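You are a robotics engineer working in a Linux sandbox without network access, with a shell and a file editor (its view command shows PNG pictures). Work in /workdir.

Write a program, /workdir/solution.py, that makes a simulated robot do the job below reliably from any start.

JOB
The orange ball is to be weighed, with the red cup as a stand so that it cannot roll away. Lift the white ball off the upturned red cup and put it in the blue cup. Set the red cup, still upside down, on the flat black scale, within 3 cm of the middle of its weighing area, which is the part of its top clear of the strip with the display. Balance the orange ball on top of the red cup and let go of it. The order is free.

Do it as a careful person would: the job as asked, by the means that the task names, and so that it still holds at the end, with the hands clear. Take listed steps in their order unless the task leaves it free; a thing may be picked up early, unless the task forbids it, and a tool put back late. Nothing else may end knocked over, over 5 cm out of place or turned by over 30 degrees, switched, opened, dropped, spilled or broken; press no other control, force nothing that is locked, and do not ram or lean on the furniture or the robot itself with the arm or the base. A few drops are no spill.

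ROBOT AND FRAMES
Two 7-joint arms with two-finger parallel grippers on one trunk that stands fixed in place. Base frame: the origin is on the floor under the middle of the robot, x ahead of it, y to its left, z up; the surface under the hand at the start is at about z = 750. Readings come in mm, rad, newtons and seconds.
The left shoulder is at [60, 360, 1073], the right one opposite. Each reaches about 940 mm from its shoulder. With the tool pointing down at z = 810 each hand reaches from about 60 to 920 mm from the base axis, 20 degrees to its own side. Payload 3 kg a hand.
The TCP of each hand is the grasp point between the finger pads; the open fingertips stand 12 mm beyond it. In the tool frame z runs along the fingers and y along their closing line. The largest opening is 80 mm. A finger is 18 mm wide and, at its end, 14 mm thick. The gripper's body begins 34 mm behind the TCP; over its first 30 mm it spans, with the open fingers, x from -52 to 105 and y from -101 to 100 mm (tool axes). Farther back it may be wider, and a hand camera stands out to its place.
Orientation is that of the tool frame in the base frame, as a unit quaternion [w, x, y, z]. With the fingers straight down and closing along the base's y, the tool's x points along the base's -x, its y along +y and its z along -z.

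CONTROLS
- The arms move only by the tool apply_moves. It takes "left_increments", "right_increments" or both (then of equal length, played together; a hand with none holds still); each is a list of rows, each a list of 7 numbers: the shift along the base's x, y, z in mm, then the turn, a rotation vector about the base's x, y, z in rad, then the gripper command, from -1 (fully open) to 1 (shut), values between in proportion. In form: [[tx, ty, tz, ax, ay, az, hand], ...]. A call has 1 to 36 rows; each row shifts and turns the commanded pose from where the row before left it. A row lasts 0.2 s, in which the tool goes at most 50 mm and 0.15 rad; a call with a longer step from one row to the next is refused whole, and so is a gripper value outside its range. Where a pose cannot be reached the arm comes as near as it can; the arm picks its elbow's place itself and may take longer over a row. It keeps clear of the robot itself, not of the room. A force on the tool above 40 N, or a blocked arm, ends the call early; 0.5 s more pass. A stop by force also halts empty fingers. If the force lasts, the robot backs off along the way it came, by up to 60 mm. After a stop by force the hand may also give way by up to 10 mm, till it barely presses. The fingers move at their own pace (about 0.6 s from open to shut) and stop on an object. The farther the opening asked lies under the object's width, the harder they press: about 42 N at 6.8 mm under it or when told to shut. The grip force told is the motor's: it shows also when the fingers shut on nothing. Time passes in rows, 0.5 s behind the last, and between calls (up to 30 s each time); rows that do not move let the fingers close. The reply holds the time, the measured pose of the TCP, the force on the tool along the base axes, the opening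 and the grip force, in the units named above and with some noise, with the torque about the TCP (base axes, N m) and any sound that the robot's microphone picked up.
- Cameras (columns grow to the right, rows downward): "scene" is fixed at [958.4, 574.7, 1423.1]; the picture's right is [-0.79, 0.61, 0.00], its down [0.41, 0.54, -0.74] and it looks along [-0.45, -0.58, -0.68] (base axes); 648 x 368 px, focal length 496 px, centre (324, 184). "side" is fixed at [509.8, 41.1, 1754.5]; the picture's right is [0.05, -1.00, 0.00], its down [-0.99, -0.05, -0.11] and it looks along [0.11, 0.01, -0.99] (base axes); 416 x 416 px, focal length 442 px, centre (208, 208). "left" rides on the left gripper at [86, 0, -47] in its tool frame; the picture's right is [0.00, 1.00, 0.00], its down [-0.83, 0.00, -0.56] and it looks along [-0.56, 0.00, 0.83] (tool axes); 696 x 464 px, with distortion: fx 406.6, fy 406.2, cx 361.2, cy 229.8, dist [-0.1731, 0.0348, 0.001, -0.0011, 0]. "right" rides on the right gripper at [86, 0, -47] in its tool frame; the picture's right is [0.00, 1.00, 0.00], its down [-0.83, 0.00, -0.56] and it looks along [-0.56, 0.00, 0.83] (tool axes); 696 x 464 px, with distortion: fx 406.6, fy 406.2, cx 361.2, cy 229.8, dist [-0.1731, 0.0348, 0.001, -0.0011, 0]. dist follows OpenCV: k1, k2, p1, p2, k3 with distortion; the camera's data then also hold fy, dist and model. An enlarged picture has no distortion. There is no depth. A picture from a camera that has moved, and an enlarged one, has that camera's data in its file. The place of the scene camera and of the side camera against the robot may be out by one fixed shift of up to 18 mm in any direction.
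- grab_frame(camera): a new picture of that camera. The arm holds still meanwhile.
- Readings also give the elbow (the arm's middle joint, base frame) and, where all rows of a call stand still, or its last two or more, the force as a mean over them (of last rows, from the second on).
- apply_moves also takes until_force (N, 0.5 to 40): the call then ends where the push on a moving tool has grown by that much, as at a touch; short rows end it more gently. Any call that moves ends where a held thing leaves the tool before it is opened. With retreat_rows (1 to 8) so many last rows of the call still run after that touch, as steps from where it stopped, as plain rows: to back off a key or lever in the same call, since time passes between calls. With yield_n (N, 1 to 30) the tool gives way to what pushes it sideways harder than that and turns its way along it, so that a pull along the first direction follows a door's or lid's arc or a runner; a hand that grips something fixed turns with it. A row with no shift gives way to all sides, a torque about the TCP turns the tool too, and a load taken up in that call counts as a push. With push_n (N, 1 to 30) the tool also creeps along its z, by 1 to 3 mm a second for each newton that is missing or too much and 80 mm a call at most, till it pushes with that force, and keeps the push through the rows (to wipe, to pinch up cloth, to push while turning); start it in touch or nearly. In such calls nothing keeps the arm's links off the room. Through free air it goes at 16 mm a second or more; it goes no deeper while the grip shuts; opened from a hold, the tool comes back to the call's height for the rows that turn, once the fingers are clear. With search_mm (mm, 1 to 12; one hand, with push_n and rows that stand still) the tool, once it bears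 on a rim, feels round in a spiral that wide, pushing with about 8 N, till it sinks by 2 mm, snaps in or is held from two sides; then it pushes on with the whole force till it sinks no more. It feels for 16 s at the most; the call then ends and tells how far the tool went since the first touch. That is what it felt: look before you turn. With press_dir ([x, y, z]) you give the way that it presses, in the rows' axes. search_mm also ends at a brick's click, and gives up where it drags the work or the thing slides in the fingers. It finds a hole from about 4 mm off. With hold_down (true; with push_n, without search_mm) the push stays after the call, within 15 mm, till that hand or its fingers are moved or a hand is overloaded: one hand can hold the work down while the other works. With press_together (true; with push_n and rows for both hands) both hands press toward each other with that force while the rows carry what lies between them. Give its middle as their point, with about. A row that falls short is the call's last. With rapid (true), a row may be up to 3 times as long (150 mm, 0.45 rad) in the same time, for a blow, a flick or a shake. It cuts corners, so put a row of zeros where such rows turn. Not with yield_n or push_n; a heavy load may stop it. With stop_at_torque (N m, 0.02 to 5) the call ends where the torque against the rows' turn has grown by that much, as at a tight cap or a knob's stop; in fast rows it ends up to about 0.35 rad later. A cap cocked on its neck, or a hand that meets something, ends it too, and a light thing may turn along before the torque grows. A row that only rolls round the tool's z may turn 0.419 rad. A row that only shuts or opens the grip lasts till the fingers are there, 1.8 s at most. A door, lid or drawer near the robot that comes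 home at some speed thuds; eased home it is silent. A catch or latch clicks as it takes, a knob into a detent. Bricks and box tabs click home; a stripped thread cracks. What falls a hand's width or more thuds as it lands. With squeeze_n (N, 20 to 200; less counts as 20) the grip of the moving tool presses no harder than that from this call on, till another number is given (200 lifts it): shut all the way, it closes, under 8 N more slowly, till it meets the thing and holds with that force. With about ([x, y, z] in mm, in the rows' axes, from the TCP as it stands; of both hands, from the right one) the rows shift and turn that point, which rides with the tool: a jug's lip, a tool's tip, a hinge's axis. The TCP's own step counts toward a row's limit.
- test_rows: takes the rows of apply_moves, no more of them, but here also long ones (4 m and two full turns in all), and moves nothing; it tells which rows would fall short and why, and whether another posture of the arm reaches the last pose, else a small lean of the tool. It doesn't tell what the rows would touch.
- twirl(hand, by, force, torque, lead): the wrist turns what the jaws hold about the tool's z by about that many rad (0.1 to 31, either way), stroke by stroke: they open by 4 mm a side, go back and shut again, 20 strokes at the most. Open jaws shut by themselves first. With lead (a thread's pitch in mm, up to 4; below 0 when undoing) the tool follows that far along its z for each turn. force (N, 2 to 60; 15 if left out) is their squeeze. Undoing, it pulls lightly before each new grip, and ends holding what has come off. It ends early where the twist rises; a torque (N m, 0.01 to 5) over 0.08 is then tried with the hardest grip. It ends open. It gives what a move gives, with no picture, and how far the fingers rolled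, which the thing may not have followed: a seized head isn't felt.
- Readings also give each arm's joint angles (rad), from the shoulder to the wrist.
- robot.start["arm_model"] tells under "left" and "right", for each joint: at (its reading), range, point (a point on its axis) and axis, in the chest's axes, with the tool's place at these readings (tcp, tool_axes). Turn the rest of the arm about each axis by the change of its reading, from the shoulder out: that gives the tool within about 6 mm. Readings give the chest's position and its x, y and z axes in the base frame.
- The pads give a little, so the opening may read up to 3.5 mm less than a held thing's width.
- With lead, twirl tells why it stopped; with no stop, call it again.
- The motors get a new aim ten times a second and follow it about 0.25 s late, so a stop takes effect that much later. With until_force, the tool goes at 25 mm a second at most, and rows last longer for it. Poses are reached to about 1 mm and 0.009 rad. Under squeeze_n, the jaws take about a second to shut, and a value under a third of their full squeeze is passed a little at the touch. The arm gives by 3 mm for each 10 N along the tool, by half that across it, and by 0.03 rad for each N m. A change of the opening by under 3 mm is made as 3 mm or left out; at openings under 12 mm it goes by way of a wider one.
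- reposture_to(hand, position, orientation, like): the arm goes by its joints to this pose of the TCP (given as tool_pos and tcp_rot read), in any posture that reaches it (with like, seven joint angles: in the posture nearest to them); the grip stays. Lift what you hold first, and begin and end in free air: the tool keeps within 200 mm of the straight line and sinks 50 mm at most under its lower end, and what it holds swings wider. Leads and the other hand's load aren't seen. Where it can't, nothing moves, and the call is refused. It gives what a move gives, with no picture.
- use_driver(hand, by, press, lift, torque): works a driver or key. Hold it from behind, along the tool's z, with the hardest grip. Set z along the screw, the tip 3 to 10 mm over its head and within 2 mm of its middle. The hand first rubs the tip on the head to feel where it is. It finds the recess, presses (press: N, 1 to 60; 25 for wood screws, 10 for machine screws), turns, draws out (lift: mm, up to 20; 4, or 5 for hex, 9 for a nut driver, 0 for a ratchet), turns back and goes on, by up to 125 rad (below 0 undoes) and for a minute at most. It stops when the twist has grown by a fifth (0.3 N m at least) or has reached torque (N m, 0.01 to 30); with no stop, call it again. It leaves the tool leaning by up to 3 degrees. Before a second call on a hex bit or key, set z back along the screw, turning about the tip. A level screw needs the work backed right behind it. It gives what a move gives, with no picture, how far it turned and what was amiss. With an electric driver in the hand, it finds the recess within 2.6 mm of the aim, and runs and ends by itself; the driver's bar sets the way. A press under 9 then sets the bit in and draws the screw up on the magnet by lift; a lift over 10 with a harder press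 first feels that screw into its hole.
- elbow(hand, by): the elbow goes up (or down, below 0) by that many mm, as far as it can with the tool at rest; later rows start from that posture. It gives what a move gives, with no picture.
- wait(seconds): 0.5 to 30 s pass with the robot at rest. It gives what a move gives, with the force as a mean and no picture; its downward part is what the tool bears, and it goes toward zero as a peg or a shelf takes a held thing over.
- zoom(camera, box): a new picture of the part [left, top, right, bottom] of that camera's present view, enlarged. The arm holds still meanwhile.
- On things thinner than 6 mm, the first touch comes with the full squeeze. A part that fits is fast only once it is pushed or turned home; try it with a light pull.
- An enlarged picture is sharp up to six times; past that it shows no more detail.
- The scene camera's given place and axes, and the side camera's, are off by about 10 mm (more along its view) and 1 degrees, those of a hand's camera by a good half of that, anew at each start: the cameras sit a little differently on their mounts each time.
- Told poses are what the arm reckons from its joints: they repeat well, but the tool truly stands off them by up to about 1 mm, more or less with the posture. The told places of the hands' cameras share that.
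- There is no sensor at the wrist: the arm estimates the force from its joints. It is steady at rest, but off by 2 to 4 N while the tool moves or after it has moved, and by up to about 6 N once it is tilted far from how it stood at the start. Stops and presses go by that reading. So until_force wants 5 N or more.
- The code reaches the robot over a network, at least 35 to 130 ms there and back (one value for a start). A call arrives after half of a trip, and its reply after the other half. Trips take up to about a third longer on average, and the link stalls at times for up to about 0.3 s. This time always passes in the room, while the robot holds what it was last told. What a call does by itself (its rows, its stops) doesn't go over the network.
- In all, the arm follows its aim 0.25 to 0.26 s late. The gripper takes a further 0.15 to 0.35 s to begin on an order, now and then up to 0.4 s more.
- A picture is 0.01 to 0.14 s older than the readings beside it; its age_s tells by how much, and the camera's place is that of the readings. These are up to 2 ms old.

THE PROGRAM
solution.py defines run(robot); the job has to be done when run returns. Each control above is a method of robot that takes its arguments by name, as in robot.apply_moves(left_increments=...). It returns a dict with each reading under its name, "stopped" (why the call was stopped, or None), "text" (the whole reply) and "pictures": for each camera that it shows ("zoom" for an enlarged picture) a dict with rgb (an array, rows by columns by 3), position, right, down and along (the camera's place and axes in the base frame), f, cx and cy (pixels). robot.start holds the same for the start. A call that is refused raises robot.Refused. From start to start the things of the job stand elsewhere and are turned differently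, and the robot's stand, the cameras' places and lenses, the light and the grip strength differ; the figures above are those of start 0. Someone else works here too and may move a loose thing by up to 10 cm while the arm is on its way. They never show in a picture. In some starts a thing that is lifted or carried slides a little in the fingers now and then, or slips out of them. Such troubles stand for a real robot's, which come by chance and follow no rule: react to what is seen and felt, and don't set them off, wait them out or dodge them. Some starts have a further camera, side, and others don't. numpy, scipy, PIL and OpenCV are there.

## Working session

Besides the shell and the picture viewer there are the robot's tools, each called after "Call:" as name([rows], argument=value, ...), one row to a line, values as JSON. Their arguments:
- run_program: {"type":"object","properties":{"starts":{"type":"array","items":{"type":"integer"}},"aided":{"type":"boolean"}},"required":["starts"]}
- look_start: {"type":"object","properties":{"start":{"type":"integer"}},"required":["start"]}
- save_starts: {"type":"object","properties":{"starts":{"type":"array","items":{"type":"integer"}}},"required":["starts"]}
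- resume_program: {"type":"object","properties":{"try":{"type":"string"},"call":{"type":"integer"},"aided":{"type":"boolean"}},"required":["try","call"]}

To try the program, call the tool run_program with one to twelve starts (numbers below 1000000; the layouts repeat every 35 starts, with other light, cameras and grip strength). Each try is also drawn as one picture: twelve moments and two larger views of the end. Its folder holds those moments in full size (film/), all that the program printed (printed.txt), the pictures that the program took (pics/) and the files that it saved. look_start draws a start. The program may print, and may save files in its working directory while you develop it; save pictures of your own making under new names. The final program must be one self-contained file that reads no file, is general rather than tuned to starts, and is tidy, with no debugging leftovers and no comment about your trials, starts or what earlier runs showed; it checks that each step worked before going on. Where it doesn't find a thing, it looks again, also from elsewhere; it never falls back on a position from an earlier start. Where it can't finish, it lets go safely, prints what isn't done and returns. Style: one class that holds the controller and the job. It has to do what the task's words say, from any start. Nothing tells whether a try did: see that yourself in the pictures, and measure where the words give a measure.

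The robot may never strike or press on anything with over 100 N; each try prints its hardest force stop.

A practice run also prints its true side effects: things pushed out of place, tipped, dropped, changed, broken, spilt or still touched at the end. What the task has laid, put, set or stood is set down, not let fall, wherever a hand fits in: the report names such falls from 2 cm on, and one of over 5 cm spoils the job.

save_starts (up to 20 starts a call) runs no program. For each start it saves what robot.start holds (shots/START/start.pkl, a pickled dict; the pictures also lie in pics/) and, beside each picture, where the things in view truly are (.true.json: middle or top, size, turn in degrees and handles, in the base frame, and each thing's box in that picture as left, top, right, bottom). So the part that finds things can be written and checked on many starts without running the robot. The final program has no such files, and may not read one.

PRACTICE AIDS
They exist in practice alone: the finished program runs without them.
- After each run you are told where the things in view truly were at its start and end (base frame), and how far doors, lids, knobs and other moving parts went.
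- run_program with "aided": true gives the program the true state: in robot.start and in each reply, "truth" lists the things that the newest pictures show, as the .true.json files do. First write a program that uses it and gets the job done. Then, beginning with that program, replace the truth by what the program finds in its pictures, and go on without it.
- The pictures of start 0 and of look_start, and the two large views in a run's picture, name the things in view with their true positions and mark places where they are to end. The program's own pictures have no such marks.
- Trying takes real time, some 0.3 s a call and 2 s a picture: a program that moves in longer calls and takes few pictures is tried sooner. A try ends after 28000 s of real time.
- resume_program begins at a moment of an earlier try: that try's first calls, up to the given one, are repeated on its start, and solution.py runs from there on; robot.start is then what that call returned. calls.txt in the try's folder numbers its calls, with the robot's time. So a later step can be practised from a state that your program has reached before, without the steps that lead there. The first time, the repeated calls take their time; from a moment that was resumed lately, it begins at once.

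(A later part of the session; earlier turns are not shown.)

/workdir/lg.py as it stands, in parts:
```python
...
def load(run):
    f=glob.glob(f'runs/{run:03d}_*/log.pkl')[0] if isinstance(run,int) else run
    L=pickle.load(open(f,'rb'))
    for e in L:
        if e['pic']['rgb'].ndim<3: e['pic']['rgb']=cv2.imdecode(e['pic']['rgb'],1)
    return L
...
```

```bash
cd /workdir && cat -n main.py | sed -n 720,1000p
```

```text
   720	
   721	    def solve_mount(self, hand, sightings):
   722	        """Fit the mount so that all sightings, given in the camera's axes, meet in one point."""
   723	        def residuals(values):
   724	            mount, ball, size_error = values[:6], values[6:9], values[9]
   725	            terms = [mount[:3] / 10, mount[3:] / 0.02, [size_error / 0.02]]
   726	            for view, seen in sightings:
   727	                self.correct_view(view, mount)
   728	                distance = np.linalg.norm(seen)
   729	                miss = (ball - view.eye) @ view.axes - seen * (1 + size_error * distance / 200)
   730	                along = miss @ unit(seen)
   731	                terms += [(miss - along * unit(seen)) / 0.5, [along * 2e4 / distance ** 2]]
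   732	            return np.concatenate(terms)
   733	
   734	        view, seen = sightings[0]
   735	        start = np.concatenate([np.zeros(6), view.eye + view.axes @ seen, [0]])
   736	        fit = least_squares(residuals, start, x_scale=np.array([1, 1, 1, 0.005, 0.005, 0.005, 1, 1, 1, 0.005]))
   737	        self.debug_fit = fit
   738	        if np.abs(fit.fun[7:]).max() > 3:
   739	            return False
   740	        self.mount[hand] = fit.x[:6]
   741	        return True
   742	
   743	    def survey(self):
   744	        """Calibrate both cameras, then map the table anew with them."""
   745	        for hand in HANDS:
   746	            self.calibrate(hand)
   747	        self.places, self.fixtures, self.toolbox_cells = {}, {}, np.zeros((0, 2))
   748	        for lookout, hand in product(LOOKOUTS, HANDS[::-1]):
   749	            self.look_out(hand, lookout)
   750	            if {WHITE, ORANGE, RED, BLUE, SCALE} <= set(self.places) and self.bare.any():
   751	                break
   752	
   753	    # ---------------------------------------------------------------- planning
   754	
   755	    def best_pose(self, hand, poses, opening, *left_out):
   756	        """Of the poses in reach, the one that is most upright and keeps the hand clear of things."""
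   757	        solids = self.obstacles(*left_out)
   758	        body = hand_points(opening)
   759	        _, present = self.pose(hand)
   760	        choices = []
   761	        for position, rotation in poses:
   762	            if not (in_reach(hand, position, rotation) and in_reach(hand, position - HOVER * rotation[:, 2], rotation)):
   763	                continue
   764	            points = position + body @ rotation.T
   765	            gaps = np.array([gap_to(solid, points).min() for solid in solids] + [points[:, 2].min() - TABLE + 6])
   766	            lean, yaw = np.arccos(min(-rotation[2, 2], 1)), np.arctan2(-rotation[0, 1], rotation[1, 1])
   767	            cost = 3 * abs(yaw) + 20 * lean + np.sum(np.maximum(16 - gaps, 0) ** 2) / 6
   768	            cost += apart(position, shoulder(hand)) / 200
   769	            if gaps.min() > -2:
   770	                choices.append(SimpleNamespace(position=position, rotation=rotation, cost=cost,
   771	                                               debug=(np.degrees(yaw), np.degrees(lean), np.sort(gaps)[:3])))
   772	        # The attitude that the hand has already is given up only for a clearly better one.
   773	        return min(choices, default=None,
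   774	                   key=lambda pose: pose.cost * (0.6 if angle_between(pose.rotation, present) < 0.06 else 1))
   775	
   776	    @staticmethod
   777	    def attitudes(hand, place):
   778	        """Turns of the tool about the upright, each also with the fingers leaning away from the shoulder."""
   779	        hinge = unit(np.cross(place - shoulder(hand), UP))
   780	        return [turn(lean * hinge) @ turn(yaw * UP) @ FINGERS_DOWN for lean, yaw in product(LEANS, YAWS)]
   781	
   782	    def grasp_pose(self, hand, name):
   783	        position = self.places[name] + GRIP_HEIGHTS[name] * UP
   784	        poses = [(position, rotation) for rotation in self.attitudes(hand, position)
   785	                 if name in BALLS or abs(rotation[2, 1]) < 0.05]
   786	        return self.best_pose(hand, poses, OPENINGS[name], name)
   787	
   788	    def release_pose(self, grip, target, spot):
   789	        """The pose in which a gripped thing is let go on a target, or on the table if that is None."""
   790	        if grip.name not in BALLS:
   791	            rotations = [turn(yaw * UP) @ grip.rotation for yaw in YAWS]
   792	            return self.best_pose(grip.hand, [(spot - r @ grip.offset, r) for r in rotations], OPENINGS[RED])
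   793	        poses = []
   794	        for rotation in self.attitudes(grip.hand, spot):
   795	            position = spot + {RED: BALL_ON_CUP, BLUE: 0, None: BALL_R}[target] * UP - rotation @ grip.offset
   796	            if target == BLUE:
   797	                position[2] = spot[2] + CUP_HEIGHT + 2.5 - (finger_points(34) @ rotation[2]).min()
   798	            poses.append((position, rotation))
   799	        return self.best_pose(grip.hand, poses, OPENINGS[grip.name], target)
   800	
   801	    def spare_spot(self, start, goal):
   802	        """A bare spot on the table that makes a short way from start to goal, over as little as can be."""
   803	        solids = self.obstacles()
   804	        shares = np.linspace(0.1, 0.9, 30)[:, None]
   805	        best, least = None, np.inf
   806	        for spot in SPARE_SPOTS[self.bare]:
   807	            way = np.concatenate([spot + shares * (end - spot) for end in (start, goal)]) * [1, 1, 0] + (SCALE_TOP + 5) * UP
   808	            cost = apart(start, spot) + apart(spot, goal) + sum(300 for s in solids if gap_to(s, way).min() < 4.9)
   809	            if cost < least and all(gap_to(solid, spot).min() > 80 for solid in solids):
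   810	                best, least = spot, cost
   811	        return best
   812	
   813	    def choose_hand(self, name, target):
   814	        """The hand that best brings a thing all the way, unless the other takes it far more easily."""
   815	        taking, bringing = {}, {}
   816	        for hand in HANDS:
   817	            grasp = self.grasp_pose(hand, name)
   818	            if grasp is None:
   819	                continue
   820	            taking[hand] = grasp.cost
   821	            grip = self.grip_at(hand, name, grasp.position, grasp.rotation)
   822	            release = target and self.release_pose(grip, target, self.places[target])
   823	            if release:
   824	                bringing[hand] = grasp.cost + release.cost
   825	        if not taking:
   826	            raise RuntimeError(f"neither hand can get at the {name}")
   827	        easiest = min(taking, key=taking.get)
   828	        best = min(bringing, key=bringing.get, default=easiest)
   829	        return best if taking[best] < taking[easiest] + RELAY_COST else easiest
   830	
   831	    def grip_at(self, hand, name, position, rotation):
   832	        """A thing in a hand: how the tool stood when it took it, and its place in the tool frame."""
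   833	        return SimpleNamespace(hand=hand, name=name, rotation=rotation,
   834	                               offset=(self.places[name] - position) @ rotation * [1, 0, 1])
   835	
   836	    # ---------------------------------------------------------------- handling
   837	
   838	    def back_off(self, hand, distance=HOVER):
   839	        position, rotation = self.pose(hand)
   840	        return self.move(hand, position - distance * rotation[:, 2], step=15.0)
   841	
   842	    def lower(self, hand, position, rotation):
   843	        """Go the last stretch gently. Returns by how much a touch stopped the tool short."""
   844	        self.move(hand, position, rotation, step=6.0, until_force=TOUCH_N)
   845	        return np.linalg.norm(self.pose(hand)[0] - position)
   846	
   847	    def hover_over(self, hand, name, plan):
   848	        """Wait over a thing till a picture from there agrees with the planned pose; returns that pose."""
   849	        pose = plan()
   850	        for _ in range(4):
   851	            if pose is None or not self.travel(hand, pose.position - HOVER * pose.rotation[:, 2], pose.rotation):
   852	                return None
   853	            before = self.places.get(name)
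   854	            view = self.look(hand)
   855	            if self.holding() and self.held.name in BALLS:
   856	                self.measure_grip(view)
   857	            if name == SCALE:
   858	                unmoved = self.holding() and self.scale_below(view)
   859	            else:
   860	                unmoved = name is None or self.shows(view, name) and apart(view.found[name], before) < 12
   861	            if not unmoved and self.inspect(name, hand) is None:
   862	                return None
   863	            aimed, pose = pose, plan()
   864	            if unmoved and pose is not None and angle_between(pose.rotation, aimed.rotation) < 0.3:
   865	                return pose
   866	        return None
   867	
   868	    def pick(self, hand, name):
   869	        """Take a thing and lift it. Returns whether it is held."""
   870	        self.make_room_for(hand)
   871	        self.set_grip(hand, OPENINGS[name])
   872	        pose = self.hover_over(hand, name, lambda: self.grasp_pose(hand, name))
   873	        if pose is None:
   874	            return False
   875	        self.move(hand, pose.position - (HOVER - 10) * pose.rotation[:, 2], pose.rotation, step=15.0)
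   876	        if self.lower(hand, pose.position, pose.rotation) < 4 and self.still_there(self.snap(hand), name):
   877	            self.held = self.grip_at(hand, name, *self.pose(hand))
   878	            self.set_grip(hand, 0.0)
   879	            self.set_down.discard(name)
   880	        if self.holding():
   881	            self.move(hand, self.pose(hand)[0] + 30 * UP, step=10.0)
   882	        else:
   883	            self.set_grip(hand, OPENINGS[name])
   884	            self.back_off(hand)
   885	        return self.holding()
   886	
   887	    def put(self, target, spot=None):
   888	        """Set the held thing down on a target, or at a spot of the table. Returns whether it did."""
   889	        grip, hand = self.held, self.held.hand
   890	
   891	        def plan():
   892	            return self.release_pose(grip, target, self.places.get(target, spot)) if self.holding() else None
   893	
   894	        pose = self.hover_over(hand, target, plan)
   895	        if pose is None or not self.move(hand, pose.position + 30 * UP, pose.rotation, step=10.0):
   896	            return False
   897	        if grip.name in BALLS:
   898	            landed = self.lower(hand, pose.position, pose.rotation) < 9
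   899	        else:
   900	            landed = 3 < self.lower(hand, pose.position - 10 * UP, pose.rotation) < 36
   901	        if landed and target in CUPS:
   902	            landed = self.still_there(self.snap(hand), target)
   903	        landed = self.holding() and landed
   904	        if landed:
   905	            position, rotation = self.pose(hand)
   906	            self.places[grip.name] = position + rotation @ grip.offset
   907	            self.held = None
   908	            self.set_down.add(grip.name)
   909	            self.set_grip(hand, 48.0 if grip.name in BALLS else 58.0)
   910	        self.back_off(hand)
   911	        return landed
   912	
   913	    def put_aside(self, goal):
   914	        """Set the held thing down on bare table on the way to a goal."""
   915	        for _ in range(3):
   916	            spot = self.spare_spot(self.pose(self.held.hand)[0], goal) if self.holding() else None
   917	            if spot is not None and not self.put(None, spot) and self.holding():
   918	                self.bare &= apart(SPARE_SPOTS, spot) > 30
   919	        if self.holding():
   920	            raise RuntimeError(f"there is no room to set the {self.held.name} down")
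   921	
   922	    def transfer(self, name, target):
   923	        """Bring a thing to its target, or as far as bare table that the other hand reaches."""
   924	        self.find(name)
   925	        if not self.pick(self.choose_hand(name, target), name):
   926	            return
   927	        for _ in range(2 if target else 0):
   928	            if self.holding():
   929	                self.put(target)
   930	        self.put_aside(self.places[target or name])
   931	
   932	    # ---------------------------------------------------------------- the job
   933	
   934	    def on_red_cup(self, name):
   935	        return name in self.places and np.linalg.norm(self.places[RED] + BALL_ON_CUP * UP - self.places[name]) < 25
   936	
   937	    def cup_is_centred(self):
   938	        return RED in self.set_down and apart(self.places[RED], self.places[SCALE]) < 20
   939	
   940	    def holds(self, name):
   941	        """Look at a thing's target and note whether its step is done."""
   942	        view = self.find(TARGETS[name])
   943	        if name == WHITE:
   944	            done = self.ball_lies_in(view, view.found[BLUE])
   945	        elif name == RED:
   946	            if RED not in view.found:
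   947	                self.find(RED)
   948	            done = self.cup_is_centred()
   949	        else:
   950	            done = ORANGE in view.found and ORANGE in self.set_down and self.on_red_cup(ORANGE)
   951	        self.done = self.done | {name} if done else self.done - {name}
   952	        return done
   953	
   954	    def next_transfer(self, name):
   955	        """What to move, and where to, for a step that is not done."""
   956	        if name == WHITE or name == ORANGE and self.cup_is_centred():
   957	            return name, TARGETS[name]
   958	        return (ORANGE, None) if self.on_red_cup(ORANGE) else (RED, SCALE)
   959	
   960	    def work(self):
   961	        """Repeat each step till it holds, and go over the steps till none has needed a hand."""
   962	        transfers, settled = 0, False
   963	        while not settled:
   964	            settled = True
   965	            for name in TARGETS:
   966	                while not self.holds(name):
   967	                    if transfers == MAX_TRANSFERS:
   968	                        raise RuntimeError("too many attempts have failed")
   969	                    self.transfer(*self.next_transfer(name))
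   970	                    transfers, settled = transfers + 1, False
   971	
   972	    def let_go(self):
   973	        """Leave a held thing on whatever lies below, gently."""
   974	        if self.holding():
   975	            hand = self.held.hand
   976	            position, rotation = self.pose(hand)
   977	            self.lower(hand, np.append(position[:2], TABLE + FINGERTIP + 3), rotation)
   978	            self.held = None
   979	            self.set_grip(hand, OPENINGS[RED])
   980	            self.back_off(hand)
   981	
   982	    def run(self):
   983	        try:
   984	            self.survey()
   985	            self.work()
   986	        except (RuntimeError, self.robot.Refused) as trouble:
   987	            print(f"Stopping: {trouble}.")
   988	            self.let_go()
   989	        for hand in HANDS:
   990	            self.go_home(hand)
   991	        for name, wording in WORDING.items():
   992	            print("Done:" if name in self.done else "NOT done:", wording)
   993	
   994	
   995	def run(robot):
   996	    BallWeigher(robot).run()
```

```bash
cd /workdir && cat dbg.py; cat mk.sh; cat dg.sh; cat lg.py; ls; ls runs 2>/dev/null | head -30
```

```text
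# ======================= development wrapper =======================
import pickle as _pk, time as _tm
_F=lambda a,n=1:'['+','.join(f'{x:.{n}f}' for x in np.ravel(a))+']'
VICTIMS=[None]
class Dbg(BallWeigher):
    log=[]; lines=[]
    def __init__(s,r):
        super().__init__(r); s.truth=None; s.npic=0; s.last={}; s.allt=[]; s.watch(r.start.get('truth'))
        g=np.random.default_rng(int(r.start['pictures']['scene']['rgb'].sum())); s.victim=VICTIMS[g.integers(len(VICTIMS))]; s.fuse=int(g.integers(3,{RED:75,ORANGE:32}.get(s.victim,26)))
    def say(s,*a): s.lines.append(f"{s.readings['time_s']:6.1f} "+' '.join(map(str,a)))
    def watch(s,truth):
        for t in truth or []:
            if t['name'] in('table tennis ball','small plastic cup','bench scale pan'):
                if not any(t==u for u in s.allt): s.allt.append(t)
    def snap(s,hand):
        r=s.robot.grab_frame(camera=hand); s.truth=r.get('truth'); s.npic+=1; s.watch(s.truth)
        pic=r['pictures'][hand]
        s.log.append(dict(tag=f"{s.readings['time_s']:.0f}s",hand=hand,pic=pic,mount=s.mount[hand].copy(),pose=s.pose(hand),truth=s.truth,places=dict(s.places),held=None if not s.held else dict(vars(s.held)),w=s.readings[hand+'_grip_width']))
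        return s.make_view(pic,s.mount[hand])
    def err(s,n,p):
        if not s.truth: return _F(p,0)
        T=s.truth
        if n in(GREEN_BALL,GREEN_CUP): return ''
        c=[np.array(t['centre'])-(22*UP if n in CUPS else 0) for t in T if t['name']==('table tennis ball' if n in BALLS else 'small plastic cup')] if n!=SCALE else [np.array(t['top']) for t in T if t['name']=='bench scale pan']
        if not c: return _F(p,0)+'?'
        e=min((p-x for x in c),key=np.linalg.norm); return 'e'+_F(e,1 if np.abs(e).max()<5 else 0)+('!!'+_F(p,0) if np.linalg.norm(e)>15 else '')
    def look(s,hand):
        old=dict(s.places); v=super().look(hand)
        s.say(f'look#{len(s.log)-1}',hand[0],_F(s.pose(hand)[0],0),' '.join(n[0]+n.split()[-1][0]+s.err(n,p) for n,p in v.found.items()))
        for n,p in v.found.items():
            if n in old and np.linalg.norm(old[n]-p)>(20 if s.mount[hand].any() and s.mount[HANDS[1-HANDS.index(hand)]].any() else 30) and not(n==WHITE and apart(old[n],p)<10): s.say('  MOVED',n,_F(old[n],0),'->',_F(p,0))
        return v
    def play(s,hand,rows,**o):
        if s.held and s.held.name==s.victim and s.opening[hand]==0 and np.any(rows) and 'until_force' not in o:
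            if s.fuse<len(rows):
                k=s.fuse; s.victim=None; rows=list(rows)+[np.zeros(6)]*4
                part=[[*map(float,r),1.0 if i<k else -0.3] for i,r in enumerate(rows[:k+4])][-36:]
                s.robot.apply_moves(**{hand+'_increments':part})
                s.robot.apply_moves(**{hand+'_increments':[[0,0,0,0,0,0,1.0]]})
                s.readings=s.robot.wait(seconds=1.0); s.say('  INJECTED SLIP',s.held.name,_F(s.pose(hand)[0],0)); print('injected slip of',s.held.name,_F(s.pose(hand)[0],0)); return False
            s.fuse-=len(rows)
        r=super().play(hand,rows,**o)
        ex=[l[:130] for l in s.readings['text'].split('\n') if not l.startswith(('left_','right_','time_s','chest','left joints','right joints'))]
        if ex: s.say('  EXTRA',hand,ex,_F(s.pose(hand)[0]),s.readings[hand+'_contact_force'],s.readings[hand+'_grip_width'])
        elif np.linalg.norm(s.readings[hand+'_contact_force'])>6.5: s.say('  FORCE',hand,_F(s.pose(hand)[0]),s.readings[hand+'_contact_force'])
        if s.held and s.readings.get('truth'):
            P,R=s.pose(s.held.hand); c=[t for t in s.readings['truth'] if t['name']==('table tennis ball' if s.held.name in BALLS else 'small plastic cup')]
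            if c:
                t=min(c,key=lambda t:np.linalg.norm(t['centre']-P)); s.say('    held',_F(P,0),'true offset',_F((t['centre']-P)@R),t['tilt'],s.readings[s.held.hand+'_grip_width'])
        return r
    def solve_mount(s,hand,si):
        r=super().solve_mount(hand,si); f=s.debug_fit; s.say('CAL',hand,r,len(si),_F(f.x[:3]),_F(f.x[3:6],3),_F(f.x[6:9]),f'{f.x[9]:.3f} max {np.abs(f.fun[7:]).max():.2f}'); return r
    def travel(s,hand,p,R):
        r=super().travel(hand,p,R)
        if not r: s.say('  TRAVEL FAILED',hand,_F(p),_F(s.pose(hand)[0]))
        return r
    def lower(s,hand,p,R):
        r=super().lower(hand,p,R); s.say('lower',hand,_F(p),f'short {r:.1f}',s.readings[hand+'_contact_force'],'plan',_F(s.debug_plan[:2],0),_F(s.debug_plan[2],0)); return r
    def hover_over(s,*a):
        r=super().hover_over(*a)
        if r: s.debug_plan=r.debug
        return r
    def scale_below(s,v):
        r=super().scale_below(v); s.say('below',r,v.debug_below[0],_F(v.debug_below[1],2)); return r
    def search_white_ball(s,v):
        r=super().search_white_ball(v); s.say('  SEARCH',None if r is None else s.err(WHITE,r)); return r
    def still_there(s,v,n):
        r=super().still_there(v,n); s.say(f'still#{len(s.log)-1}',n,r,[(t['centre'],t['tilt']) for t in (s.truth or []) if t['name'] in('table tennis ball','small plastic cup') and apart(t['centre'],s.places[n])<30]); return r
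    def measure_grip(s,v):
        a=s.held.offset.copy(); super().measure_grip(v); p,R=s.pose(s.held.hand); s.say('grip',_F(a),'->',_F(s.held.offset),s.err(s.held.name,p+R@s.held.offset-(0*UP)))
    def pick(s,hand,n):
        s.say('PICK',hand,n,_F(s.places[n])); r=super().pick(hand,n); s.say('picked',r,s.readings[hand+'_grip_width'],s.readings[hand+'_grasp_force']); return r
    def put(s,t,spot=None):
        s.say('PUT',s.held.name,t,spot); r=super().put(t,spot); s.say('put',r); return r
    def holds(s,n):
        r=super().holds(n); s.say('HOLDS',n,r); return r
def run(robot):
    j=Dbg(robot); t=_tm.process_time()
    try: j.run()
    finally:
        print('cpu',round(_tm.process_time()-t),'pics',j.npic)
        for e in j.log: e['pic']=dict(e['pic'],rgb=cv2.imencode('.png',e['pic']['rgb'])[1])
        _pk.dump(j.log,open('log.pkl','wb')); open('diag.txt','w').write('\n'.join(j.lines)+'\n')
#!/bin/bash
# mk.sh [victims]
cat main.py dbg.py | sed "s/^VICTIMS=.*/VICTIMS=[${1:-None}]/" > solution.py; python3 -c "import solution"
#!/bin/bash
# dg.sh run-prefix : the unusual lines of each try
for d in runs/$1_*; do echo "== $d $(tail -1 $d/printed.txt)"; grep -v -E '^(Done|cpu)' $d/printed.txt | head -5
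grep -E 'SEARCH|INJECT|below False|MOVED|FAILED|FORCE|!!|picked False|CAL.*False|still.*False|EXTRA' $d/diag.txt | grep -v 'force on the tool changed' | awk '/CAL/||$1>45' | cut -c1-200 | head -${2:-12}
python3 - $d <<'PY'
import sys,re,numpy as np
last=None
for l in open(sys.argv[1]+'/diag.txt'):
    if 'PICK' in l: last=None; what=l.split()[2:4]
    m=re.search(r'held (\S+) true offset (\S+) (\S+)',l)
    if m:
        o=np.array(eval(m[2])); t=float(m[3])
        if last is not None and (np.linalg.norm(o-last[0])>2.5 or (abs(t-last[1])>4 and what[1]=="red")): print('  SLID',what,last,l.rstrip())
        last=(o,t)
PY
done
import pickle,numpy as np,cv2,glob
from types import SimpleNamespace as NS
import main
def load(run):
    f=glob.glob(f'runs/{run:03d}_*/log.pkl')[0] if isinstance(run,int) else run
    L=pickle.load(open(f,'rb'))
    for e in L:
        if e['pic']['rgb'].ndim<3: e['pic']['rgb']=cv2.imdecode(e['pic']['rgb'],1)
    return L
def job():
    return main.BallWeigher(NS(start={}))
def view(e): return job().make_view(e['pic'],e['mount'])
def crop(e,p,half=45,size=200,v=None):
    v=v or view(e); px=main.project(v,np.array(p,float)); z=v.focal[0]/((np.array(p)-v.eye)@v.axes[:,2]); h=half*z
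    M=np.array([[2*h/size,0,px[0]-h],[0,2*h/size,px[1]-h]])
    return cv2.warpAffine(e['pic']['rgb'],M,(size,size),flags=cv2.INTER_CUBIC|cv2.WARP_INVERSE_MAP)
def sheet(ims,cols,fn,labels=None):
    h,w=ims[0].shape[:2];rows=(len(ims)+cols-1)//cols
    M=np.zeros((rows*h,cols*w,3),np.uint8)
    for k,i in enumerate(ims):
        i=i[:,:,::-1].copy()
        if labels: cv2.putText(i,str(labels[k]),(3,14),0,0.5,(0,255,255),1)
        M[k//cols*h:k//cols*h+i.shape[0],k%cols*w:k%cols*w+i.shape[1]]=i
    cv2.imwrite(fn,M)
aided1.py
cams.py
dbg.py
dg.sh
lg.py
main.py
main_v1.py
mk.sh
mlog.py
mont.py
my
pics
proto.py
runs
shape.py
short.py
shots
solution.py
start0
stats.py
t_grip.py
t_incup.py
t_start.py
tab.py
truth.py
003_start7
004_start0
005_start0
006_start1
006_start11
006_start12
006_start14
006_start2
006_start27
007_start103
007_start109
007_start113
007_start120
007_start121
007_start125
007_start131
007_start133
007_start134
007_start135
008_start134
009_start134
010_start140
010_start143
010_start146
010_start148
010_start150
010_start153
010_start156
010_start159
```

View /workdir/start0/pics/000_scene.png

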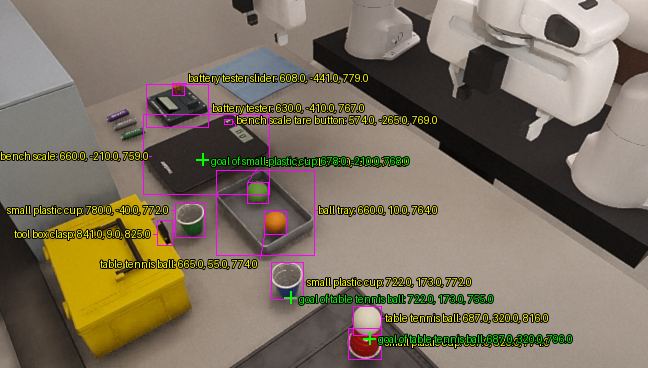

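View /workdir/start0/pics/000_side.png

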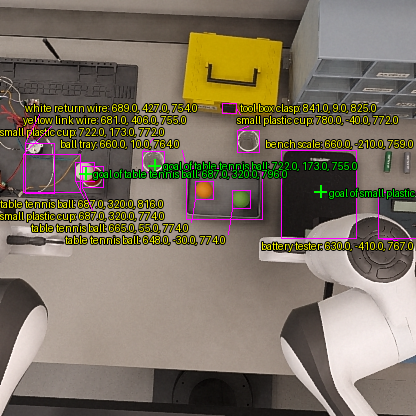

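```bash
cd /workdir && cat runs/010_start146/diag.txt | cut -c1-190 | sed -n 28,90p; python3 - <<'E'
import json,glob
for s in range(35):
    T=json.load(open(glob.glob(f'shots/{s}/pics/*side.true.json' if glob.glob(f'shots/{s}/pics/*side.true.json') else f'shots/{s}/pics/*scene.true.json')[0])) if glob.glob(f'shots/{s}/pics/*true.json') else None
    if s==0: print(T)
E
ls shots/0 shots/0/*
```

```text
  75.6 picked True 32.3 19.9
  75.6 PUT white ball blue cup None
  85.2   INJECTED SLIP white ball [507,-56,864]
  85.2   TRAVEL FAILED left [507.6,-56.7,863.8] [507.4,-56.2,864.4]
  85.2 put False
  92.4 look#20 r [448,-57,918] bce[1.0,0.6,-0.8] obe[0.3,0.2,-0.3] gb wbe[1.0,0.6,-1.8]
  92.4 HOLDS white ball True
  95.0 look#21 r [498,-260,1035] sse[-1.9,-0.6,0.0] bce[0.8,2.3,-1.9] gc obe[1.0,1.7,-1.5] gb wbe[0.8,2.3,-2.9]
  99.8 look#22 l [576,269,922] rce[-1.4,-1.1,0.8]
  99.8 HOLDS red cup False
  99.8 look#23 l [576,269,922] rce[-1.7,-1.1,0.8]
  99.8 PICK left red cup [635.3,268.9,752.8]
 104.8 look#24 l [636,269,833] rce[-1.4,-1.0,0.1]
 109.1 lower left [635.6,269.0,778.1] short 0.9 [1.2, -0.7, 0.9] plan [-0,0] [22,128,139]
 109.1 still#25 red cup True [([637.0, 270.0, 774.0], 180)]
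 111.2     held [636,268,779] true offset [-1.5,0.5,3.6] 180 38.8
 112.8     held [636,269,809] true offset [-1.5,0.3,3.7] 180 38.8
 112.8 picked True 38.8 18.6
 112.8 PUT red cup scale None
 112.8 put False
 112.8 PUT red cup scale None
 112.8 put False
 112.8 PUT red cup None [420.  20. 750.]
 117.5     held [420,21,832] true offset [-2.3,0.2,3.6] 180 38.8
 117.5 look#26 l [420,21,832] 
 119.1     held [420,20,807] true offset [-2.2,-0.1,4.1] 180 38.8
 123.1     held [420,20,779] true offset [-1.6,-0.1,5.9] 180 37.6
 123.1 lower left [419.9,20.2,766.6] short 12.3 [1.7, -0.7, 0.0] plan [-0,0] [20,44,50]
 126.1 put True
 132.3 look#27 r [500,-260,1036] sse[-1.9,-0.9,0.0] bce[0.7,2.2,-1.4] gc obe[0.4,1.1,-0.4] gb wbe[0.7,2.2,-2.4]
 138.3 look#28 l [360,20,921] rce[-1.8,-0.6,-0.0] bce[1.2,-0.9,-1.5] obe[-1.6,-0.7,-0.0] wbe[3.7,-1.8,-3.6]
 138.3 HOLDS red cup False
 139.9 look#29 l [360,20,919] rce[-1.7,-0.8,-0.2] bce[0.6,-0.9,-1.0] obe[-1.4,-0.7,-0.1] wbe[3.4,-1.7,-3.3]
 139.9 PICK right red cup [420.3,19.2,749.8]
 150.8 look#30 r [420,20,830] rce[-0.1,-0.0,-0.4]
 155.1 lower right [421.9,20.0,775.6] short 0.3 [1.7, -1.2, 0.6] plan [-0,0] [20,41,49]
 155.1 still#31 red cup True [([422.0, 20.0, 772.0], 180)]
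 157.2     held [422,20,776] true offset [0.3,0.1,2.9] 180 38.8
 158.8     held [422,20,806] true offset [-0.2,-0.2,3.8] 180 38.8
 158.8 picked True 38.8 18.3
 158.8 PUT red cup scale None
 160.1     held [422,20,840] true offset [0.6,0.4,3.7] 180 38.8
 164.9     held [627,-260,850] true offset [-0.0,-0.6,2.9] 180 38.8
 164.9 look#32 r [627,-260,850] 
 164.9 below True 399 [0.25,0.35,0.36,0.38]
 166.5     held [626,-261,824] true offset [-0.0,0.3,3.9] 180 38.8
 170.6     held [627,-260,794] true offset [-0.1,-0.6,3.6] 180 38.8
 170.6 lower right [626.4,-260.9,784.1] short 9.5 [-0.4, -0.7, 1.0] plan [-0,0] [14,38,61]
 173.4 put True
 176.6 look#33 r [498,-261,1036] sse[2.1,0.7,0.0] rce[-1.7,0.4,0.8] bce[0.5,2.0,-1.4] gc obe[0.5,1.2,-0.8] gb wbe[0.5,2.0,-2.4]
 176.6 HOLDS red cup True
 178.7 look#34 r [566,-261,938] sse[2.9,1.1,0.0] rce[-1.4,0.6,0.5] gc gb
 178.7 HOLDS orange ball False
 185.2 look#35 l [556,6,942] rce[-2.4,1.0,0.4] gc obe[-0.6,-1.0,-0.7] gb
 185.2 PICK right orange ball [614.4,4.0,773.3]
 195.7 look#36 r [615,5,828] obe[-0.4,0.3,0.0] gb
 201.0 lower right [614.6,5.3,772.0] short 18.2 [1.6, -1.8, 1.7] plan [-0,0] [0,12,15]
 202.8 picked False 49.8 0.1
 206.4 look#37 r [565,-260,937] sse[2.4,1.1,0.0] rce[-1.7,0.7,1.0] gc gb
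 206.4 HOLDS orange ball False
 212.9 look#38 l [555,6,943] rce[-2.5,1.2,0.5] gc obe[-0.8,-0.6,-1.1] gb
 212.9 PICK right orange ball [615.2,5.4,772.9]
 222.4 look#39 r [615,6,826] obe[-0.3,0.5,0.1] gb
{'time_s': 0.0, 'things': [{'name': 'table tennis ball', 'centre': [687.0, 320.0, 816.0], 'size': [40.0, 40.0, 40.0], 'yaw': -90.0, 'tilt': 0, 'foot_top_z': [796.0, 836.0], 'box': [75, 162, 94, 181]}, {'name': 'small plastic cup', 'centre': [722.0, 173.0, 772.0], 'size': [50.0, 50.0, 45.0], 'yaw': -49.0, 'tilt': 0, 'foot_top_z': [750.0, 795.0], 'box': [142, 151, 164, 172]}, {'name': 'small plastic cup', 'centre': [687.0, 320.0, 774.0], 'size': [50.0, 50.0, 45.0], 'yaw': -90.0, 'tilt': 180, 'foot_top_z': [752.0, 797.0], 'box': [82, 166, 103, 187]}, {'name': 'bench scale pan', 'top': [678.0, -210.0, 768.0], 'size': [146.0, 140.0], 'yaw': -90.0}, {'name': 'table tennis ball', 'centre': [665.0, 55.0, 774.0], 'size': [40.0, 40.0, 40.0], 'yaw': -90.0, 'tilt': 0, 'foot_top_z': [754.0, 794.0], 'box': [195, 181, 213, 199]}, {'name': 'upturned red cup', 'top': [687.0, 320.0, 796.0], 'size': [24.0, 24.0], 'yaw': -90.0}, {'name': 'bench scale tare button', 'centre': [574.0, -265.0, 769.0], 'handles': [[574.0, -265.0, 771.0]], 'moves': 'slides', 'axis': [0.0, 0.0, -1.0], 'now': -0.0, 'shut_open': [0.0, 2.0]}, {'name': 'table tennis ball', 'centre': [648.0, -30.0, 774.0], 'size': [40.0, 40.0, 40.0], 'yaw': -90.0, 'tilt': 0, 'foot_top_z': [754.0, 794.0], 'box': [232, 190, 250, 208]}, {'name': 'bench scale', 'centre': [660.0, -210.0, 759.0], 'size': [170.0, 220.0, 18.0], 'yaw': -90.0, 'tilt': 0, 'foot_top_z': [750.0, 768.0], 'box': [281, 150, 356, 238]}, {'name': 'ball tray', 'centre': [660.0, 10.0, 764.0], 'size': [170.0, 110.0, 28.0], 'yaw': -90.0, 'tilt': 0, 'foot_top_z': [750.0, 778.0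], 'box': [186, 168, 262, 219]}, {'name': 'small plastic cup', 'centre': [780.0, -40.0, 772.0], 'size': [50.0, 50.0, 45.0], 'yaw': -90.0, 'tilt': 0, 'foot_top_z': [750.0, 795.0], 'box': [237, 130, 259, 152]}, {'name': 'battery tester', 'centre': [630.0, -410.0, 767.0], 'size': [120.0, 100.0, 35.0], 'yaw': -90.0, 'tilt': 0, 'foot_top_z': [750.0, 785.0], 'box': [378, 192, 416, 238]}, {'name': 'yellow link wire', 'centre': [681.0, 406.0, 755.0], 'corners': [[741.0, 352.0, 753.0], [643.0, 476.0, 758.0], [643.0, 476.0, 758.0], [741.0, 352.0, 753.0]], 'top_z': 759.0, 'box': [23, 154, 80, 192]}, {'name': 'battery tester slider', 'centre': [608.0, -441.0, 779.0], 'handles': [[608.0, -441.0, 784.0]], 'moves': 'slides', 'axis': [0.0, 1.0, 0.0], 'now': -0.0, 'shut_open': [0.0, 12.0]}, {'name': 'tool box clasp', 'centre': [841.0, 9.0, 825.0], 'handles': [[839.0, 9.0, 844.0]], 'moves': 'turns', 'axis': [-0.06, -1.0, 0.0], 'pivot': [849.0, 8.0, 810.0], 'now': 0.0, 'shut_open': [0.0, 80.0], 'box': [222, 103, 236, 113]}, {'name': 'white return wire', 'centre': [689.0, 427.0, 754.0], 'corners': [[763.0, 424.0, 753.0], [644.0, 476.0, 753.0], [646.0, 441.0, 753.0], [760.0, 421.0, 753.0]], 'top_z': 755.0, 'box': [25, 143, 54, 193]}]}
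shots/0/start.pkl

shots/0:
pics
start.pkl

shots/0/pics:
000_left.json
000_left.png
000_left.true.json
000_right.json
000_right.png
000_right.true.json
000_scene.json
000_scene.png
000_scene.true.json
000_side.json
000_side.png
000_side.true.json
```

```bash
cd /workdir && python3 - <<'E'
import json,glob,numpy as np
for s in range(35):
    T=[]
    for f in glob.glob(f'shots/{s}/pics/*.true.json'): T+=json.load(open(f))['things']
    pan=[t['top'] for t in T if t['name']=='bench scale pan'][0]
    d=np.array(pan[:2])-[678,-210]
    cups={tuple(t['centre']) for t in T if t['name']=='small plastic cup' and t['tilt']==0}
    b=[c for c in cups if np.linalg.norm(np.array(c[:2])-d-[780,-40])>5]
    print(s,d,[(c[:2],tuple(np.array(c[:2])-d), round(min(np.hypot(c[0]-60,c[1]-360),np.hypot(c[0]-60,c[1]+360)))) for c in b])
E
grep -n '!!' runs/010_start153/diag.txt | cut -c1-200; grep -A6 -m1 '!!' runs/010_start153/diag.txt | cut -c1-200
```

```text
0 [0. 0.] [((722.0, 173.0), (np.float64(722.0), np.float64(173.0)), 688)]
1 [-50. -50.] [((676.0, 92.0), (np.float64(726.0), np.float64(142.0)), 672)]
2 [  0. -50.] [((655.0, 96.0), (np.float64(655.0), np.float64(146.0)), 651)]
3 [-50. -50.] [((594.0, 112.0), (np.float64(644.0), np.float64(162.0)), 589)]
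4 [  0. -50.] [((767.0, 62.0), (np.float64(767.0), np.float64(112.0)), 767)]
5 [  0. -50.] [((619.0, 131.0), (np.float64(619.0), np.float64(181.0)), 604)]
6 [-50. -50.] [((507.0, -57.0), (np.float64(557.0), np.float64(-7.0)), 540)]
7 [-50.   0.] [((507.0, 51.0), (np.float64(557.0), np.float64(51.0)), 543)]
8 [  0. -50.] [((770.0, 25.0), (np.float64(770.0), np.float64(75.0)), 785)]
9 [ -50. -100.] [((515.0, 29.0), (np.float64(565.0), np.float64(129.0)), 563)]
10 [-50.   0.] [((672.0, 173.0), (np.float64(722.0), np.float64(173.0)), 640)]
11 [0. 0.] [((869.0, 161.0), (np.float64(869.0), np.float64(161.0)), 833)]
12 [  50. -100.] [((862.0, 60.0), (np.float64(812.0), np.float64(160.0)), 856)]
13 [-50. -50.] [((606.0, 108.0), (np.float64(656.0), np.float64(158.0)), 601)]
14 [50.  0.] [((862.0, 160.0), (np.float64(812.0), np.float64(160.0)), 827)]
15 [  0. -50.] [((535.0, 1.0), (np.float64(535.0), np.float64(51.0)), 595)]
16 [0. 0.] [((843.0, 164.0), (np.float64(843.0), np.float64(164.0)), 807)]
17 [0. 0.] [((814.0, 146.0), (np.float64(814.0), np.float64(146.0)), 784)]
18 [  0. -50.] [((808.0, 123.0), (np.float64(808.0), np.float64(173.0)), 785)]
19 [-50.   0.] [((760.0, 170.0), (np.float64(810.0), np.float64(170.0)), 725)]
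20 [0. 0.] [((786.0, 94.0), (np.float64(786.0), np.float64(94.0)), 773)]
21 [ -50. -100.] [((703.0, 62.0), (np.float64(753.0), np.float64(162.0)), 709)]
22 [  0. -50.] [((665.0, 115.0), (np.float64(665.0), np.float64(165.0)), 653)]
23 [-50. -50.] [((750.0, 43.0), (np.float64(800.0), np.float64(93.0)), 759)]
24 [  0. -50.] [((621.0, 112.0), (np.float64(621.0), np.float64(162.0)), 613)]
25 [0. 0.] [((743.0, 169.0), (np.float64(743.0), np.float64(169.0)), 709)]
26 [-50. -50.] [((745.0, 68.0), (np.float64(795.0), np.float64(118.0)), 745)]
27 [50.  0.] [((881.0, 166.0), (np.float64(831.0), np.float64(166.0)), 844)]
28 [-50. -50.] [((478.0, 3.0), (np.float64(528.0), np.float64(53.0)), 550)]
29 [-50.   0.] [((743.0, 77.0), (np.float64(793.0), np.float64(77.0)), 739)]
30 [   0. -100.] [((783.0, 17.0), (np.float64(783.0), np.float64(117.0)), 800)]
31 [   0. -100.] [((745.0, 83.0), (np.float64(745.0), np.float64(183.0)), 739)]
32 [   0. -100.] [((604.0, 50.0), (np.float64(604.0), np.float64(150.0)), 626)]
33 [  0. -50.] [((672.0, 108.0), (np.float64(672.0), np.float64(158.0)), 662)]
34 [-50.   0.] [((500.0, 126.0), (np.float64(550.0), np.float64(126.0)), 498)]
9:  25.6 look#7 r [440,-180,1080] sse[-20,2,0]!![608,-258,768] bce[-4,-5,-8] obe[-3,-2,-13] gb
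40:  79.4 look#23 r [498,-259,1036] sse[3.7,1.2,0.0] bce[445,-472,1]!![1051,-364,751] gc obe[4.6,1.2,2.6] gb
85: 147.5 look#34 r [502,-261,1036] sse[0.4,-0.1,0.0] rce[3.8,1.1,4.1] bce[444,-473,0]!![1050,-365,750] gc obe[4.7,1.6,2.0] gb
  25.6 look#7 r [440,-180,1080] sse[-20,2,0]!![608,-258,768] bce[-4,-5,-8] obe[-3,-2,-13] gb
  28.1 look#8 r [514,-81,959] sse[-10,10,0] bce[1,-1,-13] gc obe[-1,-1,-13] gb
  30.8 look#9 r [601,-145,900] gc obe[1,-2,-14] gb
  33.5 look#10 r [591,-130,916] bce[1,5,-12] gc obe[-1,4,-12] gb
  36.1 look#11 r [602,-12,901] gc obe[0,0,-13] gb
  38.8 look#12 r [533,-44,880] gc obe[1,-6,-12] gb
  40.4 look#13 r [586,-86,880] gc obe[-0,-1,-12] gb
```

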